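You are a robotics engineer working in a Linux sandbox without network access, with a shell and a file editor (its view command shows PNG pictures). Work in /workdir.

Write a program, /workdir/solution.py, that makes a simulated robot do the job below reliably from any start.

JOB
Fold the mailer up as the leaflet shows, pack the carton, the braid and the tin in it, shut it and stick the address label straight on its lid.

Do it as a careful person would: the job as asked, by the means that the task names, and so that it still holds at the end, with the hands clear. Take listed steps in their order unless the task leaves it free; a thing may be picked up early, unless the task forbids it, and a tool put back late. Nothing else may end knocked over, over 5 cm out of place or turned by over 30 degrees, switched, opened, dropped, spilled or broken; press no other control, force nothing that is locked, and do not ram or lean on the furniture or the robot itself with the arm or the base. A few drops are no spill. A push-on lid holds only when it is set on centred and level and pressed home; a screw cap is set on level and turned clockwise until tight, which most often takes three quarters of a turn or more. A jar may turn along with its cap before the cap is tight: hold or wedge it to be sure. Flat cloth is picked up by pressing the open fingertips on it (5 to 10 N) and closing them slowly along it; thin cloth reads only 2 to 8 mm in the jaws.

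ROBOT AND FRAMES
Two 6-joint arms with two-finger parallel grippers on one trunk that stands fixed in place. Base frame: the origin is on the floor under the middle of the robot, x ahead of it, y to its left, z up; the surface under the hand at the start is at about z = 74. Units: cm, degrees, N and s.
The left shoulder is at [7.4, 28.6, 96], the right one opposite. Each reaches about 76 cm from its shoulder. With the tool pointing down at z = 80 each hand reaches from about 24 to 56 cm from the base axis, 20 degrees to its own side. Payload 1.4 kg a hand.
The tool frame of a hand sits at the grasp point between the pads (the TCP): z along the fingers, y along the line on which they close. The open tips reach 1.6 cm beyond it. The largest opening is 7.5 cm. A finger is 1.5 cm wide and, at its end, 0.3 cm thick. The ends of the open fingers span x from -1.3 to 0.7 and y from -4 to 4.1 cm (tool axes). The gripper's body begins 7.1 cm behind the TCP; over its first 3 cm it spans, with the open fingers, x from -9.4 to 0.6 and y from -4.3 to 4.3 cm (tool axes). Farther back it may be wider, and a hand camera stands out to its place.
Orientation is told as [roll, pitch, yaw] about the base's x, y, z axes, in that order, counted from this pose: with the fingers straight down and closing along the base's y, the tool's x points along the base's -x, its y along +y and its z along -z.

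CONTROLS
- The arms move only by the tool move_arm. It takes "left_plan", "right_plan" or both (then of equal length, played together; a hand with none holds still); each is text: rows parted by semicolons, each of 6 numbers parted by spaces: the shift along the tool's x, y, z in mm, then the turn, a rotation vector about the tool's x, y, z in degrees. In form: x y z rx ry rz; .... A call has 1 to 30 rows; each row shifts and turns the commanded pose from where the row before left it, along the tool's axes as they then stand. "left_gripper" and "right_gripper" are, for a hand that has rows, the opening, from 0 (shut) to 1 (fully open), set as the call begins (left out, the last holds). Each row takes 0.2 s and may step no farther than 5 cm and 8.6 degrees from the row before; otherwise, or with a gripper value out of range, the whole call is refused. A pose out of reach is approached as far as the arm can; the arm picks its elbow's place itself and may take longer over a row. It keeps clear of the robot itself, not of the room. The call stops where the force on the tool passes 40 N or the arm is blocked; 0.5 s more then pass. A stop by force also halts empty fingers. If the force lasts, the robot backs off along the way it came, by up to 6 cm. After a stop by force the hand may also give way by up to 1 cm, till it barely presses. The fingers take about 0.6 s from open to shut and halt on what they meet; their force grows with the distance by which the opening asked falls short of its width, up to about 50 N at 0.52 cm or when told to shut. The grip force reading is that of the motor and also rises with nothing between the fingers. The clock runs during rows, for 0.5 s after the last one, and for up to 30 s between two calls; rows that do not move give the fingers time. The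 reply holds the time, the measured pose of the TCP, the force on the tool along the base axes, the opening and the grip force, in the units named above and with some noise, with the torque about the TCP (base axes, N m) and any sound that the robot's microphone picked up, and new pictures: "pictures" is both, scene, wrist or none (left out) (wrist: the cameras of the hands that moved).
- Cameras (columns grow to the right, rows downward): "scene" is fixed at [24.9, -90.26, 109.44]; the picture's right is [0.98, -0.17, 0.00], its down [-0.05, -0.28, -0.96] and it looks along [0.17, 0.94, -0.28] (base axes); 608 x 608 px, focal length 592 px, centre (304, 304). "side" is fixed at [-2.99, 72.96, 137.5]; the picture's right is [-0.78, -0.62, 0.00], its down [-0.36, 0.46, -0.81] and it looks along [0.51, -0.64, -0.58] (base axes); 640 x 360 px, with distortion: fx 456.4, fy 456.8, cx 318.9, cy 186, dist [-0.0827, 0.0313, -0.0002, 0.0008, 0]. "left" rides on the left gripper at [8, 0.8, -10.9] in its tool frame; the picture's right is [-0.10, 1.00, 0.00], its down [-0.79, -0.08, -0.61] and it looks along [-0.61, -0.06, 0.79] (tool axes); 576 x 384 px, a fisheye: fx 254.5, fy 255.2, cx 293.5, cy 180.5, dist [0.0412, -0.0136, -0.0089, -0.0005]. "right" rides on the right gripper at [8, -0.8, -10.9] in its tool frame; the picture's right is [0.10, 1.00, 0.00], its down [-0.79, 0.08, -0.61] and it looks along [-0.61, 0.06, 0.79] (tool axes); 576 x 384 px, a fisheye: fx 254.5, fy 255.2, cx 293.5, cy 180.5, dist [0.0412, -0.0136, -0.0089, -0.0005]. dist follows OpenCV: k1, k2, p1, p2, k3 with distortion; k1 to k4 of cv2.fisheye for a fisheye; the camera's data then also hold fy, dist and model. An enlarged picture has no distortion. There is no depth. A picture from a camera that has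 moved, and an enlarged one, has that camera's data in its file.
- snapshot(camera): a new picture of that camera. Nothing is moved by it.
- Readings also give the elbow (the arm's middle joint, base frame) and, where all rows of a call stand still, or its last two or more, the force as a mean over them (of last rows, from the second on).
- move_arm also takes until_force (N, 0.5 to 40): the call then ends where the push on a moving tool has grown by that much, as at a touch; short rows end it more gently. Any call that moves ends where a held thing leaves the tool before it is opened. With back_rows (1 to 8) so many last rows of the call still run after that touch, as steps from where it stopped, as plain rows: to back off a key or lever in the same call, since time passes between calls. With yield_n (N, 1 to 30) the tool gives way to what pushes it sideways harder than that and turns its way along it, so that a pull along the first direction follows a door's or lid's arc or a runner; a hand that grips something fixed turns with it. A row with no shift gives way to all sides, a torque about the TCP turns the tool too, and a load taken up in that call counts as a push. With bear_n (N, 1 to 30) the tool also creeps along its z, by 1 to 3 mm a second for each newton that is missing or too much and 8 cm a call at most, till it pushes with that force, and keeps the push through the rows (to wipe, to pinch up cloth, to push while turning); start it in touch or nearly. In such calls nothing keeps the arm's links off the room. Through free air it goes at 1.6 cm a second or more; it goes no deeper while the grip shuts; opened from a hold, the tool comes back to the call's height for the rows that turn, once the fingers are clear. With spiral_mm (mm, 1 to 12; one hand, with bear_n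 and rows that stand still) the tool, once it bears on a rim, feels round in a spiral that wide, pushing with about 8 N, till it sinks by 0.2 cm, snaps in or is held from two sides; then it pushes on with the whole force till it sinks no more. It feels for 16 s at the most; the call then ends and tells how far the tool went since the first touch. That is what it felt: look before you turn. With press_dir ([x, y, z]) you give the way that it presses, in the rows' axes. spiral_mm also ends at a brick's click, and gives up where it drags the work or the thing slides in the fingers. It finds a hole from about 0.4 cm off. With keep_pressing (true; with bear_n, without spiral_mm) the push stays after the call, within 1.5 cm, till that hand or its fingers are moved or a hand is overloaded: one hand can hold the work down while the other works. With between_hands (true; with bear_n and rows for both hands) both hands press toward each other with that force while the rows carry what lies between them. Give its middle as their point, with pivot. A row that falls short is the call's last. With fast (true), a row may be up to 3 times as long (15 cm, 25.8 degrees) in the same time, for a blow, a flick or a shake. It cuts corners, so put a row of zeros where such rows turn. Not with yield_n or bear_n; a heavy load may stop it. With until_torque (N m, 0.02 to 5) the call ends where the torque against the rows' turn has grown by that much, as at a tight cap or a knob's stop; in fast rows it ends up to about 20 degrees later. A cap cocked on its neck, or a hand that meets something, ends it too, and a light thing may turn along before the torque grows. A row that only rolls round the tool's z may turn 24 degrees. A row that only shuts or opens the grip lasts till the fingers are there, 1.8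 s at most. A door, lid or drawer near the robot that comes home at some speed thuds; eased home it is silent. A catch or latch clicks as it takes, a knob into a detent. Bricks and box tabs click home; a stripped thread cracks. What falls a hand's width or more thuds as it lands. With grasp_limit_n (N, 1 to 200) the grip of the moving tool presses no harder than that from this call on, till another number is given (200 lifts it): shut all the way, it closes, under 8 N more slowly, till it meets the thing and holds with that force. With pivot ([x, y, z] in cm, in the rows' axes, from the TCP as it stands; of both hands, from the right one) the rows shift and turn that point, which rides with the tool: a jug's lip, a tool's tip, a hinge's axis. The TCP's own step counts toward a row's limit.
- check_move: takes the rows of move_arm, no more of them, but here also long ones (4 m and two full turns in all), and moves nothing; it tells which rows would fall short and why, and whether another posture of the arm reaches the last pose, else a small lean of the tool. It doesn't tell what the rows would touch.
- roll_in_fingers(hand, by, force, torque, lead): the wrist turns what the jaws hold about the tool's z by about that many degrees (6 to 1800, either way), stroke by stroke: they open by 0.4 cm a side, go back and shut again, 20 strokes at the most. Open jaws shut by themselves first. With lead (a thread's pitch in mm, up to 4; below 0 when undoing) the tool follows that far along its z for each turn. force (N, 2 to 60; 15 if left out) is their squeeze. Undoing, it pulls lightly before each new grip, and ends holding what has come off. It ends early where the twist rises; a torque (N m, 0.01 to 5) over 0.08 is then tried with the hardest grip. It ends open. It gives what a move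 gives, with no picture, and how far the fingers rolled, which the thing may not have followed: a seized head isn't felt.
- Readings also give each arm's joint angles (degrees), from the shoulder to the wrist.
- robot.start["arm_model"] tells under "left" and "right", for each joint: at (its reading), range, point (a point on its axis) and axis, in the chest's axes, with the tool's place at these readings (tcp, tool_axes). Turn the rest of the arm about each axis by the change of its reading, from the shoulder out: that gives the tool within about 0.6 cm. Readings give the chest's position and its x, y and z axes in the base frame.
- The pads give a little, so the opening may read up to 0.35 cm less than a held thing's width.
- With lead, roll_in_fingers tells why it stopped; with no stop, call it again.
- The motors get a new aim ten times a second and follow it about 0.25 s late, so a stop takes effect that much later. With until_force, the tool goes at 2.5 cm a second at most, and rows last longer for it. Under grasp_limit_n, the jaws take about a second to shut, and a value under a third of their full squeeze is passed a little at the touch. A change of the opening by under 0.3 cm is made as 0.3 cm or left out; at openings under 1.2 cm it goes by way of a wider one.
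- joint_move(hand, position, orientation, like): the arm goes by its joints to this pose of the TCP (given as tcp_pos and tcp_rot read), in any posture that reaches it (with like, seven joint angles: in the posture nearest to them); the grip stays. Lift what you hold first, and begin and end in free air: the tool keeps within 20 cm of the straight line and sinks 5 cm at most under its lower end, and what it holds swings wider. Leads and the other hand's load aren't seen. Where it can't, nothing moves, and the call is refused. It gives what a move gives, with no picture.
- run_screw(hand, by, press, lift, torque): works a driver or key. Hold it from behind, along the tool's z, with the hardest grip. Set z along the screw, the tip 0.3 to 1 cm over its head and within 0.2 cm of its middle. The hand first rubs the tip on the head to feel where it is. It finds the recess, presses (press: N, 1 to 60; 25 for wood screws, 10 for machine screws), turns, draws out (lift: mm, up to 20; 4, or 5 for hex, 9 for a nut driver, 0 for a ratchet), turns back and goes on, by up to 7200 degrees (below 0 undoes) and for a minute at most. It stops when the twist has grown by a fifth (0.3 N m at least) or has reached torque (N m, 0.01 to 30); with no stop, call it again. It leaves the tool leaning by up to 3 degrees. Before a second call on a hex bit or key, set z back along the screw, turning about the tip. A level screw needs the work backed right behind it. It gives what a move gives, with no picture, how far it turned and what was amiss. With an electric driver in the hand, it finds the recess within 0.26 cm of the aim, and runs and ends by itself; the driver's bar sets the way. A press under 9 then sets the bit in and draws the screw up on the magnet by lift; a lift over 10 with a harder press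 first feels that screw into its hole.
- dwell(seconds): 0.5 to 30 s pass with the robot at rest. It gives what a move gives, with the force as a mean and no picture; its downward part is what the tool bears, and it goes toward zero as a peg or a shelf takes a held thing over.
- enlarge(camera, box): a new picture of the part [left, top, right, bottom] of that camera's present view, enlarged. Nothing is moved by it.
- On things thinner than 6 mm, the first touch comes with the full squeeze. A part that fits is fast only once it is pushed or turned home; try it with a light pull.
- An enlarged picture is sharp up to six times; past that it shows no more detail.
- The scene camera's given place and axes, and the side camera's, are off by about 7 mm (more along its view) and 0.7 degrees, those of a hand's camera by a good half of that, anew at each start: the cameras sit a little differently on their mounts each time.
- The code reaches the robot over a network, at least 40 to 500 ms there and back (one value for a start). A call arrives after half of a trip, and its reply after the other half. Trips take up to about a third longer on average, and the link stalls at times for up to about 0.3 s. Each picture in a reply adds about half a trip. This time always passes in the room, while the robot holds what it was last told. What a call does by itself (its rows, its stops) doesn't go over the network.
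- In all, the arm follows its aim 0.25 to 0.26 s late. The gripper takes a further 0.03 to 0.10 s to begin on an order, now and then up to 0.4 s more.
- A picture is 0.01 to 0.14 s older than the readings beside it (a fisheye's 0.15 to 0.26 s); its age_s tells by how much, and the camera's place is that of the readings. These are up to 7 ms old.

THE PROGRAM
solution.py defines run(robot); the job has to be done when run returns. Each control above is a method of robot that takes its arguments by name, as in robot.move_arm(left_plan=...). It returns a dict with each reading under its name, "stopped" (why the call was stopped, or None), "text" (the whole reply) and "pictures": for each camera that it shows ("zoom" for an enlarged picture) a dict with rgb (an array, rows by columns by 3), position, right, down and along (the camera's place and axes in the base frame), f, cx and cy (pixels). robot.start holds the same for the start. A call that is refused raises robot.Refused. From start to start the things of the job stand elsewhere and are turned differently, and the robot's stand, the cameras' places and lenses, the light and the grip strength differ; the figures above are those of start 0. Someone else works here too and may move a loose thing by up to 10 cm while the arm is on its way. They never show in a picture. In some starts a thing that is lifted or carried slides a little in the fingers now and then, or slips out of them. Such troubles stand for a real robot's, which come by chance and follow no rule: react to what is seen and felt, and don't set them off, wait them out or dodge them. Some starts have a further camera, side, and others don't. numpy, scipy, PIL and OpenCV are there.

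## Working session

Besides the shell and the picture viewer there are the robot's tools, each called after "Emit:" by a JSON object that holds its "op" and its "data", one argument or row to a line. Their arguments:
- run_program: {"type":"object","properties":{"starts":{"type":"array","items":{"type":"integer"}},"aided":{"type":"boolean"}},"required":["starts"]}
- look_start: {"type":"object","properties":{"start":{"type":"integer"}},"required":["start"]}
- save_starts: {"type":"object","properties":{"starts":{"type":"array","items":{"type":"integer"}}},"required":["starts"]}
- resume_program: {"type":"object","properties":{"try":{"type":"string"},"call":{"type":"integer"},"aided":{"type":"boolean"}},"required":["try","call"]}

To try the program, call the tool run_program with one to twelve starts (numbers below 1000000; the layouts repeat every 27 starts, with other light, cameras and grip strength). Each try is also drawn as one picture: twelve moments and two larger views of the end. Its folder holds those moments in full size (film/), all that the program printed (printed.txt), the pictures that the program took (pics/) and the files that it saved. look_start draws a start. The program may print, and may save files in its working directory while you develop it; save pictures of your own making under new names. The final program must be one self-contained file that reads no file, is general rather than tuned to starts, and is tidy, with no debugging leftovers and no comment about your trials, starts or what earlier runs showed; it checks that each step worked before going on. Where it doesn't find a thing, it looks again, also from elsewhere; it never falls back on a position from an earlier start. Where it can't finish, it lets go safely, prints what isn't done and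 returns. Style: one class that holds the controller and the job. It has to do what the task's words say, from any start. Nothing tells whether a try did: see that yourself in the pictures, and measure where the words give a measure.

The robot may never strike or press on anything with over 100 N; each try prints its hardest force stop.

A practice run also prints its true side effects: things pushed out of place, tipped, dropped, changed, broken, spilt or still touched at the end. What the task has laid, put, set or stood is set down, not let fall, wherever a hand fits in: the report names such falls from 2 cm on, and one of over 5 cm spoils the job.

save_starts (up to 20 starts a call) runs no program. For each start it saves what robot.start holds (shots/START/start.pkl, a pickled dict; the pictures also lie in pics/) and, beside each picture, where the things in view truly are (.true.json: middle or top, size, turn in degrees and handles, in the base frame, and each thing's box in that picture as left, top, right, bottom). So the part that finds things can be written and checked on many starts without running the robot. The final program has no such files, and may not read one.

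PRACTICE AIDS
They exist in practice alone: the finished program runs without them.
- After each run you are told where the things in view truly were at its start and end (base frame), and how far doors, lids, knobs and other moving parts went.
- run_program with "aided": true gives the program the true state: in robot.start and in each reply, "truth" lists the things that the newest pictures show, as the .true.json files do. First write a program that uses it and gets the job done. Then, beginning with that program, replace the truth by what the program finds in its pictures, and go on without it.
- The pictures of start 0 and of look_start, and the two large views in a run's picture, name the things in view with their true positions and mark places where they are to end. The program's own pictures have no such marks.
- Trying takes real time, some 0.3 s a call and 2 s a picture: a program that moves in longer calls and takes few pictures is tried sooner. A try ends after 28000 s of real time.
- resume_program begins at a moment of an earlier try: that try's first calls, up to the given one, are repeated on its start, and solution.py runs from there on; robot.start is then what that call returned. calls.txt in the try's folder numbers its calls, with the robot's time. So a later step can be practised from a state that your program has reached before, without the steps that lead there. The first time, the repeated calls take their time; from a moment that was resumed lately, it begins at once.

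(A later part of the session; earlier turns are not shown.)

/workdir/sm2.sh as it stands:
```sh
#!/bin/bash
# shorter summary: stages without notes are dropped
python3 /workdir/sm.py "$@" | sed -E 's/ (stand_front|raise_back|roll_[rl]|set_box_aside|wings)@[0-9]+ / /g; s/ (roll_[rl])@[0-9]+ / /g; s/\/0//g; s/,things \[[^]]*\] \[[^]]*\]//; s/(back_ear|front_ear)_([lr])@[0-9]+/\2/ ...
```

Emit:
{"op": "run_program", "data": {
  "starts": [585,586,582,578,581,589],
  "aided": true
}}

```text
start 585: the program ran to its end; ended at 791 s after 394 calls; force stops 0; side effects: none; picture: runs/092_start585/film.png
truly, at the start (base frame, cm): mailer middle [44.4, 11.9, 74.1], turned -68.0 degrees; carton middle [37.1, -23.7, 75.2], turned -89.0 degrees; mailer inside top [44.8, 12.0, 74.3], turned -68.0 degrees; braid middle [45.3, -24.0, 75.2], turned -96.0 degrees; tin middle [53.6, -24.3, 75.2], turned -84.0 degrees; address label middle [40.7, 51.5, 81.5], turned -99.0 degrees; mailer right front ear middle [40.7, -1.8, 74.1], turned to -0.0 degrees (shut 90.0, open 0.0); mailer left front ear middle [32.1, 19.0, 74.1], turned to -0.0 degrees (shut 90.0, open 0.0); mailer front wall middle [36.3, 8.6, 74.1], turned to 0.0 degrees (shut 90.0, open 0.0); mailer left outer wall middle [39.5, 23.9, 74.1], turned to -0.0 degrees (shut 90.0, open 0.0); mailer right outer wall middle [49.3, -0.2, 74.1], turned to -0.0 degrees (shut 90.0, open 0.0); mailer right wall top middle [50.8, -3.8, 74.1], turned to 0.0 degrees (shut 90.0, open 0.0); mailer left wall top middle [38.0, 27.6, 74.1], turned to 0.0 degrees (shut 90.0, open 0.0); mailer right inner wall middle [52.3, -7.4, 74.1], turned to 0.0 degrees (shut 90.0, open 0.0); order tray middle [45.3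, -24.0, 74.6], turned -92.0 degrees; mailer left inner wall middle [36.5, 31.2, 74.1], turned to 0.0 degrees (shut 90.0, open 0.0)
truly, at the end (base frame, cm): mailer middle [43.5, 2.0, 74.1], turned -106.0 degrees; carton middle [44.6, 4.6, 75.1], turned 163.0 degrees; braid middle [43.3, -1.1, 75.1], turned 164.0 degrees; tin middle [44.9, 4.6, 76.7], turned -111.0 degrees; address label middle [43.0, -0.5, 81.4], turned -106.0 degrees; mailer right wall top middle [40.9, -6.6, 81.5], turned to 88.5 degrees (shut 90.0, open 0.0); mailer right front ear middle [38.1, -5.8, 77.7], turned to 90.0 degrees (shut 90.0, open 0.0); mailer right lid wing middle [41.6, -5.3, 78.6], turned to 103.0 degrees (shut 90.0, open 0.0); mailer right outer wall middle [40.8, -6.9, 77.8], turned to 89.6 degrees (shut 90.0, open 0.0); mailer right inner wall middle [41.0, -6.2, 77.9], turned to 91.0 degrees (shut 90.0, open 0.0); mailer left wall top middle [46.0, 10.7, 81.5], turned to 86.6 degrees (shut 90.0, open 0.0); mailer lid middle [43.5, 2.0, 81.2], turned to 91.5 degrees (shut 90.0, open 0.0); mailer left outer wall middle [46.1, 11.0, 77.8], turned to 89.7 degrees (shut 90.0, open 0.0); mailer left front ear middle [43.2, 11.5, 77.7], turned to 90.0 degrees (shut 90.0, open 0.0); mailer left inner wall middle [45.9, 10.3, 77.9], turned to 92.8 degrees (shut 90.0, open 0.0); mailer left lid wing middle [45.9, 9.2, 78.6], turned to 103.2 degrees (shut 90.0, open 0.0)
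truly, parts that move: mailer right front ear turns from 90 (shut) to 0 (open) degrees: -0 at the start, -37.4 to 172 on the way, 90 at the end; mailer left front ear turns from 90 (shut) to 0 (open) degrees: -0 at the start, -37.4 to 172 on the way, 90 at the end; mailer front wall turns from 90 (shut) to 0 (open) degrees: 0 at the start, 0 to 149.4 on the way, 89.3 at the end; mailer left outer wall turns from 90 (shut) to 0 (open) degrees: -0 at the start, -0 to 90.4 on the way, 89.7 at the end; mailer right outer wall turns from 90 (shut) to 0 (open) degrees: -0 at the start, -0 to 90.5 on the way, 89.6 at the end; mailer right wall top turns from 90 (shut) to 0 (open) degrees: 0 at the start, 0 to 98.7 on the way, 88.5 at the end; mailer left wall top turns from 90 (shut) to 0 (open) degrees: 0 at the start, 0 to 99 on the way, 86.6 at the end; mailer right inner wall turns from 90 (shut) to 0 (open) degrees: 0 at the start, 0 to 110.5 on the way, 91 at the end

start 586: the program ran to its end; ended at 847 s after 434 calls; force stops 0; side effects: none; picture: runs/092_start586/film.png
truly, at the start (base frame, cm): mailer middle [41.7, -7.9, 74.1], turned -116.0 degrees; carton middle [38.6, -39.0, 75.2], turned -116.0 degrees; mailer inside top [42.1, -8.0, 74.3], turned -116.0 degrees; braid middle [45.7, -43.0, 75.2], turned -123.0 degrees; tin middle [53.0, -47.0, 75.2], turned -111.0 degrees; address label middle [48.8, 35.8, 81.5], turned -124.0 degrees; mailer right inner wall middle [32.5, -26.6, 74.1], turned to 0.0 degrees (shut 90.0, open 0.0); mailer right wall top middle [34.3, -23.1, 74.1], turned to 0.0 degrees (shut 90.0, open 0.0); mailer right outer wall middle [36.0, -19.5, 74.1], turned to -0.0 degrees (shut 90.0, open 0.0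); mailer right back ear middle [44.5, -21.8, 74.1], turned to 0.0 degrees (shut 90.0, open 0.0); order tray middle [45.7, -43.0, 74.6], turned -119.0 degrees; mailer right lid wing middle [52.5, -25.3, 74.1], turned to 0.0 degrees (shut 90.0, open 0.0); label feeder middle [52.1, 33.6, 77.7], turned -124.0 degrees; mailer right front ear middle [29.0, -14.2, 74.1], turned to -0.0 degrees (shut 90.0, open 0.0); mailer back wall middle [49.7, -11.7, 74.1], turned to -0.0 degrees (shut 90.0, open 0.0); mailer lid middle [57.4, -15.5, 74.1], turned to -0.0 degrees (shut 90.0, open 0.0)
truly, at the end (base frame, cm): mailer middle [43.5, -1.7, 74.1], turned -111.0 degrees; carton middle [44.7, 0.8, 75.1], turned 159.0 degrees; mailer inside top [43.8, -1.9, 74.3], turned -111.0 degrees; braid middle [42.8, -4.8, 75.1], turned 159.0 degrees; tin middle [44.8, 0.8, 76.7], turned -103.0 degrees; address label middle [43.5, -4.3, 81.4], turned -111.0 degrees; mailer right wall top middle [40.2, -10.1, 81.5], turned to 88.5 degrees (shut 90.0, open 0.0); mailer right lid wing middle [40.9, -8.9, 78.6], turned to 103.0 degrees (shut 90.0, open 0.0); mailer right front ear middle [37.5, -9.1, 77.7], turned to 90.0 degrees (shut 90.0, open 0.0); mailer right outer wall middle [40.1, -10.5, 77.8], turned to 89.6 degrees (shut 90.0, open 0.0); mailer right inner wall middle [40.3, -9.8, 77.9], turned to 91.0 degrees (shut 90.0, open 0.0); mailer right back ear middle [42.8, -11.1, 77.6], turned to 89.9 degrees (shut 90.0, open 0.0); mailer left wall top middle [46.7, 6.7, 81.5], turned to 89.5 degrees (shut 90.0, open 0.0); mailer lid middle [43.5, -1.8, 81.2], turned to 91.5 degrees (shut 90.0, open 0.0); label feeder middle [52.1, 33.6, 77.7], turned -124.0 degrees; mailer left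 outer wall middle [46.9, 7.0, 77.8], turned to 89.6 degrees (shut 90.0, open 0.0)
truly, parts that move: mailer right inner wall turns from 90 (shut) to 0 (open) degrees: 0 at the start, 0 to 110.1 on the way, 91 at the end; mailer right wall top turns from 90 (shut) to 0 (open) degrees: 0 at the start, 0 to 95.6 on the way, 88.5 at the end; mailer right outer wall turns from 90 (shut) to 0 (open) degrees: -0 at the start, -0 to 90.6 on the way, 89.6 at the end; mailer right back ear turns from 90 (shut) to 0 (open) degrees: 0 at the start, 0 to 172 on the way, 89.9 at the end; mailer right lid wing turns from 90 (shut) to 0 (open) degrees: 0 at the start, 0 to 172 on the way, 103 at the end; mailer right front ear turns from 90 (shut) to 0 (open) degrees: -0 at the start, -28.8 to 172 on the way, 90 at the end; mailer back wall turns from 90 (shut) to 0 (open) degrees: -0 at the start, -0 to 91.1 on the way, 91 at the end; mailer lid turns from 90 (shut) to 0 (open) degrees: -0 at the start, -0.5 to 91.5 on the way, 91.5 at the end

start 582: the program ran to its end; ended at 141 s after 87 calls; force stops 1, the hardest at 40 N; side effects: parcel is still touched; picture: runs/092_start582/film.png
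truly, at the start (base frame, cm): mailer middle [47.8, 5.3, 74.1], turned -64.0 degrees; carton middle [58.6, -28.9, 75.2], turned 96.0 degrees; mailer inside top [48.1, 5.5, 74.3], turned -64.0 degrees; braid middle [50.4, -29.3, 75.2], turned 89.0 degrees; tin middle [42.1, -29.8, 75.2], turned 101.0 degrees; address label middle [50.3, 43.8, 81.5], turned -76.0 degrees; mailer left inner wall middle [38.7, 24.1, 74.1], turned to 0.0 degrees (shut 90.0, open 0.0); label feeder middle [54.2, 44.8, 77.7], turned -76.0 degrees; mailer left wall top middle [40.4, 20.6, 74.1], turned to 0.0 degrees (shut 90.0, open 0.0); mailer left outer wall middle [42.1, 17.0, 74.1], turned to -0.0 degrees (shut 90.0, open 0.0); order tray middle [50.4, -29.3, 74.6], turned 93.0 degrees; mailer left front ear middle [35.1, 11.7, 74.1], turned to -0.0 degrees (shut 90.0, open 0.0); mailer left back ear middle [50.7, 19.2, 74.1], turned to 0.0 degrees (shut 90.0, open 0.0)
truly, at the end (base frame, cm): mailer middle [38.7, 3.5, 74.1], turned -92.0 degrees; carton middle [58.6, -28.9, 75.2], turned 96.0 degrees; mailer inside top [39.1, 3.5, 74.3], turned -92.0 degrees; braid middle [50.4, -29.3, 75.2], turned 89.0 degrees; tin middle [42.1, -29.8, 75.2], turned 101.0 degrees; address label middle [50.3, 43.8, 81.5], turned -76.0 degrees; mailer right front ear middle [29.7, -7.5, 74.6], turned to 0.0 degrees (shut 90.0, open 0.0); mailer front wall middle [30.0, 3.8, 74.6], turned to 7.3 degrees (shut 90.0, open 0.0); mailer left back ear middle [47.6, 12.2, 76.4], turned to 91.1 degrees (shut 90.0, open 0.0); mailer back wall middle [47.5, 3.2, 74.1], turned to -0.0 degrees (shut 90.0, open 0.0); mailer left outer wall middle [39.1, 16.5, 74.2], turned to 0.0 degrees (shut 90.0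, open 0.0); mailer left wall top middle [39.3, 20.5, 74.2], turned to 0.0 degrees (shut 90.0, open 0.0); mailer left front ear middle [30.5, 15.1, 74.6], turned to 0.1 degrees (shut 90.0, open 0.0); mailer right outer wall middle [38.3, -9.5, 74.2], turned to 0.0 degrees (shut 90.0, open 0.0); mailer right back ear middle [47.0, -5.7, 76.4], turned to 91.0 degrees (shut 90.0, open 0.0); mailer right wall top middle [38.1, -13.5, 74.2], turned to 0.0 degrees (shut 90.0, open 0.0)
truly, parts that move: mailer left inner wall turns from 90 (shut) to 0 (open) degrees: 0 at the start, 0 to 0 on the way, 0 at the end; mailer left wall top turns from 90 (shut) to 0 (open) degrees: 0 at the start, 0 to 0 on the way, 0 at the end; mailer left outer wall turns from 90 (shut) to 0 (open) degrees: -0 at the start, -0 to -0 on the way, 0 at the end; mailer left front ear turns from 90 (shut) to 0 (open) degrees: -0 at the start, -0 to 0.1 on the way, 0.1 at the end; mailer left back ear turns from 90 (shut) to 0 (open) degrees: 0 at the start, 0 to 172 on the way, 91.1 at the end; mailer right front ear turns from 90 (shut) to 0 (open) degrees: -0 at the start, -0 to -0 on the way, 0 at the end; mailer front wall turns from 90 (shut) to 0 (open) degrees: 0 at the start, 0 to 26.1 on the way, 7.3 at the end; mailer right wall top turns from 90 (shut) to 0 (open) degrees: 0 at the start, 0 to 0 on the way, 0 at the end

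start 578: the program ran to its end; ended at 154 s after 94 calls; force stops 1, the hardest at 44 N; side effects: parcel is still touched; picture: runs/092_start578/film.png
truly, at the start (base frame, cm): mailer middle [42.0, -1.5, 74.1], turned -145.0 degrees; carton middle [36.0, -42.5, 75.2], turned -90.0 degrees; mailer inside top [42.2, -1.8, 74.3], turned -145.0 degrees; braid middle [44.2, -43.0, 75.2], turned -97.0 degrees; tin middle [52.5, -43.5, 75.2], turned -85.0 degrees; address label middle [48.8, 30.5, 81.5], turned -83.0 degrees; label feeder middle [52.8, 31.0, 77.7], turned -83.0 degrees; order tray middle [44.2, -43.0, 74.6], turned -93.0 degrees; mailer left front ear middle [46.2, 12.1, 74.1], turned to -0.0 degrees (shut 90.0, open 0.0); mailer front wall middle [36.9, 5.7, 74.1], turned to 0.0 degrees (shut 90.0, open 0.0)
truly, at the end (base frame, cm): mailer middle [38.2, -0.8, 74.1], turned -93.0 degrees; carton middle [36.0, -42.5, 75.2], turned -90.0 degrees; mailer inside top [38.6, -0.8, 74.3], turned -93.0 degrees; braid middle [44.2, -43.0, 75.2], turned -97.0 degrees; tin middle [52.5, -43.5, 75.2], turned -85.0 degrees; address label middle [48.8, 30.5, 81.5], turned -83.0 degrees; mailer right front ear middle [29.1, -11.7, 74.6], turned to 0.0 degrees (shut 90.0, open 0.0); mailer front wall middle [29.5, -0.4, 74.6], turned to 7.2 degrees (shut 90.0, open 0.0); mailer left back ear middle [47.3, 7.7, 76.4], turned to 91.4 degrees (shut 90.0, open 0.0); mailer back wall middle [47.0, -1.2, 74.2], turned to 0.0 degrees (shut 90.0, open 0.0); mailer left outer wall middle [38.8, 12.2, 74.2], turned to 0.0 degrees (shut 90.0, open 0.0); mailer left wall top middle [39.0, 16.2, 74.2], turned to 0.0 degrees (shut 90.0, open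 0.0); mailer right outer wall middle [37.6, -13.8, 74.2], turned to 0.0 degrees (shut 90.0, open 0.0); mailer left front ear middle [30.1, 10.9, 74.6], turned to 0.0 degrees (shut 90.0, open 0.0); mailer right back ear middle [46.4, -10.1, 76.4], turned to 91.8 degrees (shut 90.0, open 0.0); mailer lid middle [55.7, -1.6, 74.2], turned to -0.0 degrees (shut 90.0, open 0.0)
truly, parts that move: mailer left front ear turns from 90 (shut) to 0 (open) degrees: -0 at the start, -0 to 0.1 on the way, 0 at the end; mailer front wall turns from 90 (shut) to 0 (open) degrees: 0 at the start, 0 to 25.9 on the way, 7.2 at the end; mailer right back ear turns from 90 (shut) to 0 (open) degrees: 0 at the start, 0 to 172 on the way, 91.8 at the end; mailer right lid wing turns from 90 (shut) to 0 (open) degrees: 0 at the start, 0 to 0.1 on the way, 0.1 at the end; mailer right inner wall turns from 90 (shut) to 0 (open) degrees: -0 at the start, -0 to -0 on the way, 0 at the end; mailer right wall top turns from 90 (shut) to 0 (open) degrees: -0 at the start, -0 to 0.1 on the way, 0.1 at the end; mailer right outer wall turns from 90 (shut) to 0 (open) degrees: -0 at the start, -0 to -0 on the way, 0 at the end; mailer right front ear turns from 90 (shut) to 0 (open) degrees: -0 at the start, -0 to -0 on the way, 0 at the end

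start 581: the program ran to its end; ended at 697 s after 372 calls; force stops 0; side effects: none; picture: runs/092_start581/film.png
truly, at the start (base frame, cm): mailer middle [50.5, 2.5, 74.1], turned -32.0 degrees; carton middle [45.1, -41.5, 75.2], turned -22.0 degrees; mailer inside top [50.7, 2.8, 74.3], turned -32.0 degrees; braid middle [48.5, -34.0, 75.2], turned -29.0 degrees; tin middle [52.0, -26.5, 75.2], turned -17.0 degrees; address label middle [54.5, 37.3, 81.5], turned -85.0 degrees; label feeder middle [58.5, 37.7, 77.7], turned -85.0 degrees; mailer left inner wall middle [32.9, 13.7, 74.1], turned to 0.0 degrees (shut 90.0, open 0.0); mailer left lid wing middle [50.6, 23.0, 74.1], turned to 0.0 degrees (shut 90.0, open 0.0); order tray middle [48.5, -34.0, 74.6], turned -25.0 degrees; mailer left back ear middle [45.6, 15.9, 74.1], turned to 0.0 degrees (shut 90.0, open 0.0); mailer left wall top middle [36.2, 11.6, 74.1], turned to 0.0 degrees (shut 90.0, open 0.0); mailer left outer wall middle [39.5, 9.5, 74.1], turned to -0.0 degrees (shut 90.0, open 0.0)
truly, at the end (base frame, cm): mailer middle [40.7, 0.0, 74.1], turned -88.0 degrees; carton middle [41.3, 2.7, 75.1], turned -1.0 degrees; mailer inside top [41.1, 0.0, 74.3], turned -88.0 degrees; braid middle [41.5, -3.1, 75.1], turned 2.0 degrees; tin middle [40.7, 2.7, 76.7], turned -2.0 degrees; address label middle [41.1, -2.4, 81.4], turned -88.0 degrees; mailer right wall top middle [40.9, -9.0, 81.5], turned to 89.6 degrees (shut 90.0, open 0.0); mailer right front ear middle [38.0, -9.1, 77.7], turned to 89.5 degrees (shut 90.0, open 0.0); mailer right lid wing middle [41.1, -7.6, 78.6], turned to 103.0 degrees (shut 90.0, open 0.0); mailer right outer wall middle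 [40.9, -9.3, 77.8], turned to 89.6 degrees (shut 90.0, open 0.0); mailer right inner wall middle [40.9, -8.6, 77.9], turned to 89.8 degrees (shut 90.0, open 0.0); mailer right back ear middle [43.7, -8.9, 77.6], turned to 89.5 degrees (shut 90.0, open 0.0); mailer left wall top middle [40.5, 9.0, 81.5], turned to 86.7 degrees (shut 90.0, open 0.0); mailer lid middle [40.7, 0.0, 81.2], turned to 91.5 degrees (shut 90.0, open 0.0); mailer left outer wall middle [40.5, 9.4, 77.8], turned to 89.6 degrees (shut 90.0, open 0.0); mailer left front ear middle [37.6, 9.0, 77.7], turned to 89.5 degrees (shut 90.0, open 0.0)
truly, parts that move: mailer left inner wall turns from 90 (shut) to 0 (open) degrees: 0 at the start, 0 to 110 on the way, 92.8 at the end; mailer left lid wing turns from 90 (shut) to 0 (open) degrees: 0 at the start, 0 to 172 on the way, 103.2 at the end; mailer left back ear turns from 90 (shut) to 0 (open) degrees: 0 at the start, 0 to 172 on the way, 89.5 at the end; mailer left wall top turns from 90 (shut) to 0 (open) degrees: 0 at the start, 0 to 98.8 on the way, 86.7 at the end; mailer left outer wall turns from 90 (shut) to 0 (open) degrees: -0 at the start, -0 to 90.5 on the way, 89.6 at the end; mailer left front ear turns from 90 (shut) to 0 (open) degrees: -0 at the start, -33.9 to 172 on the way, 89.5 at the end; mailer front wall turns from 90 (shut) to 0 (open) degrees: 0 at the start, -0.1 to 148.6 on the way, 89.3 at the end; mailer back wall turns from 90 (shut) to 0 (open) degrees: -0 at the start, -0 to 91.1 on the way, 91 at the end

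start 589: the program ran to its end; ended at 139 s after 87 calls; force stops 1, the hardest at 52 N; side effects: parcel is still touched; picture: runs/092_start589/film.png
truly, at the start (base frame, cm): mailer middle [42.4, -17.4, 74.1], turned -111.0 degrees; carton middle [45.2, -43.7, 75.2], turned -108.0 degrees; mailer inside top [42.7, -17.5, 74.3], turned -111.0 degrees; braid middle [52.8, -46.7, 75.2], turned -115.0 degrees; tin middle [60.6, -49.7, 75.2], turned -103.0 degrees; address label middle [44.3, 24.7, 81.5], turned -58.0 degrees; mailer left front ear middle [38.4, -3.7, 74.1], turned to -0.0 degrees (shut 90.0, open 0.0); mailer front wall middle [34.2, -14.2, 74.1], turned to -0.0 degrees (shut 90.0, open 0.0); mailer left outer wall middle [47.1, -5.3, 74.1], turned to -0.0 degrees (shut 90.0, open 0.0); mailer left wall top middle [48.6, -1.6, 74.1], turned to 0.0 degrees (shut 90.0, open 0.0); mailer left inner wall middle [50.0, 2.1, 74.1], turned to 0.0 degrees (shut 90.0, open 0.0); mailer right front ear middle [30.2, -24.7, 74.1], turned to -0.0 degrees (shut 90.0, open 0.0); mailer left back ear middle [54.5, -10.0, 74.1], turned to 0.0 degrees (shut 90.0, open 0.0); mailer right outer wall middle [37.6, -29.5, 74.1], turned to -0.0 degrees (shut 90.0, open 0.0); mailer right inner wall middle [34.7, -36.8, 74.1], turned to 0.0 degrees (shut 90.0, open 0.0); mailer back wall middle [50.6, -20.6, 74.1], turned to -0.0 degrees (shut 90.0, open 0.0)
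truly, at the end (base frame, cm): mailer middle [38.8, -5.4, 74.1], turned -88.0 degrees; carton middle [45.2, -43.7, 75.2], turned -108.0 degrees; mailer inside top [39.2, -5.4, 74.3], turned -88.0 degrees; braid middle [52.8, -46.7, 75.2], turned -115.0 degrees; tin middle [60.6, -49.7, 75.2], turned -103.0 degrees; address label middle [44.3, 24.7, 81.5], turned -58.0 degrees; mailer right front ear middle [30.5, -17.0, 74.7], turned to 0.1 degrees (shut 90.0, open 0.0); mailer front wall middle [30.0, -5.7, 74.7], turned to 8.4 degrees (shut 90.0, open 0.0); mailer left back ear middle [47.1, 3.8, 76.4], turned to 91.0 degrees (shut 90.0, open 0.0); mailer back wall middle [47.6, -5.1, 74.2], turned to 0.0 degrees (shut 90.0, open 0.0); mailer left outer wall middle [38.4, 7.6, 74.2], turned to 0.0 degrees (shut 90.0, open 0.0); mailer left wall top middle [38.2, 11.6, 74.2], turned to 0.0 degrees (shut 90.0, open 0.0); mailer right outer wall middle [39.2, -18.4, 74.2], turned to 0.0 degrees (shut 90.0, open 0.0); mailer left front ear middle [29.8, 5.6, 74.7], turned to 0.0 degrees (shut 90.0, open 0.0); mailer right back ear middle [47.7, -14.1, 76.4], turned to 91.0 degrees (shut 90.0, open 0.0); mailer lid middle [56.2, -4.8, 74.2], turned to -0.0 degrees (shut 90.0, open 0.0)
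truly, parts that move: mailer left front ear turns from 90 (shut) to 0 (open) degrees: -0 at the start, -0 to -0 on the way, 0 at the end; mailer front wall turns from 90 (shut) to 0 (open) degrees: -0 at the start, -0 to 28 on the way, 8.4 at the end; mailer left outer wall turns from 90 (shut) to 0 (open) degrees: -0 at the start, -0 to -0 on the way, 0 at the end; mailer left wall top turns from 90 (shut) to 0 (open) degrees: 0 at the start, 0 to 0 on the way, 0 at the end; mailer left inner wall turns from 90 (shut) to 0 (open) degrees: 0 at the start, 0 to 0 on the way, 0 at the end; mailer right front ear turns from 90 (shut) to 0 (open) degrees: -0 at the start, -0 to 0.1 on the way, 0.1 at the end; mailer left back ear turns from 90 (shut) to 0 (open) degrees: 0 at the start, 0 to 172 on the way, 91 at the end; mailer right outer wall turns from 90 (shut) to 0 (open) degrees: -0 at the start, -0 to -0 on the way, 0 at the end
```

```bash
cd /workdir; ./sm2.sh 6
```

```text
# 092_start578 edge 28 square_up@11:(39 -0.5 -90 0) r:85/92 l:86/92 stand_front@77:STOP93r,STOP93l,ERR Blocked('a move was cut short: stopped in row 9 (right hand): the force on the tool passed its limit at 44 N (the readings are from after the stop); the commanded pose is now the measured one') stand_front_wall:1155 work:823 move:771 drive:1836 drive:745,7 END 94 real 238
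  off [-0.1 -0.   0.4]
# 092_start581 edge 33 square_up@11:(39 1 -90 0) r:88/92 l:89/92 stand_front@70:149,89 l:91/95 r:102/96 raise_back@121:32,68,85,86 lock_r@153:98,70,click change_hands@180:(38.5 0 -90 0) roll_l@189:TILT3 lock_l@199:99,70,click pack@230:c9,c8,c6,IN(-3.1 0.6 -2 0.9),b9,b9,b9,IN(2.9 0.9 1 0.8),t9,t9(0.1),t5(-0.1),IN(-3.4 0.3 0.9) fold_tuck@310:tuck102/108,tuck102/108 shut_lid@318:lid91/60 stick_label@334:L10,L10,plan(-0.5 0 45 -1),held(-0.1 -0.8 0.97),stuck(0.6 0.88) END 372 real 1203
  off [ 0.   0.  -0.2]
# 092_start582 edge 28 square_up@11:(39 3.5 -90 0) r:86/91 l:85/91 stand_front@70:STOP86r,STOP86l,ERR Blocked('a move was cut short: stopped in row 8 (right hand): the force on the tool passed its limit at 40 N (the readings are from after the stop); the commanded pose is now the measured one') stand_front_wall:1155 work:823 move:771 drive:1836 drive:745,7 END 87 real 224
  off [0.1 0.1 0. ]
# 092_start585 edge 23 square_up@11:(39 9.5 -90 0) r:85/93,AGREE0.82,85/93,AGREE0.82 l:64/93,AGREE0.62,72/93,AGREE0.63,64/93,AGREE0.62,64/93,AGREE0.62,75/98,AGREE0.65,75/98,AGREE0.65,75/98,AGREE0.65,75/98,AGREE0.65 stand_front@82:149,89 l:96/95 r:95/95 raise_back@133:33,70,87,88 lock_r@165:98,70,click change_hands@191:(38.5 0 -90 0) lock_l@210:99,70,click pack@243:c7,c9,c8,IN(-3.4 0.0 0 0.9),b8,b9,b8,IN(2.5 0.5 1 0.8),t9,t9,t8,IN(-3.7 0.5 0.9) fold_tuck@323:tuck110/108,tuck110/108 shut_lid@331:lid87/60 stick_label@347:L6,L5,plan(1.2 0 45 1),L6,L5,held(-0.2 0.1 0.98),stuck(1.5 0.85) END 394 real 1320
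  off [-0.1 -0.1 -0.2]
# 092_start586 edge 28 square_up@11:(39 0 -90 0) r:91/93 l:90/92 stand_front@70:148,88 l:99/94 r:94/96 raise_back@121:31,67,84,85 lock_r@153:96,70,63,70,click change_hands@205:(38.5 0 -87.5 0) lock_l@224:99,69,66,72,click pack@283:c3,c8,c8,IN(-3.1 0.2 1 0.9),b8,b9,b9,IN(3.0 0.5 2 0.8),t9,t9,t8,IN(-3.3 0.5 0.9) fold_tuck@363:tuck99/108,tuck99/108 shut_lid@371:lid91/60 stick_label@387:L10,L10,plan(1.2 0 45 1),L10,L10,held(-0.5 -0.5 0.98),stuck(1.2 0.80) END 434 real 1474
  off [-0.1  0.1  0. ]
# 092_start589 edge 28 square_up@11:(39 -5 -90 0) r:85/91 l:86/91 stand_front@70:STOP86r,STOP86l,ERR Blocked('a move was cut short: stopped in row 8 (right hand): the force on the tool passed its limit at 52 N (the readings are from after the stop); the commanded pose is now the measured one') stand_front_wall:1155 work:823 move:771 drive:1836 drive:745,8 END 87 real 216
  off [-0.1 -0.   0.4]
```

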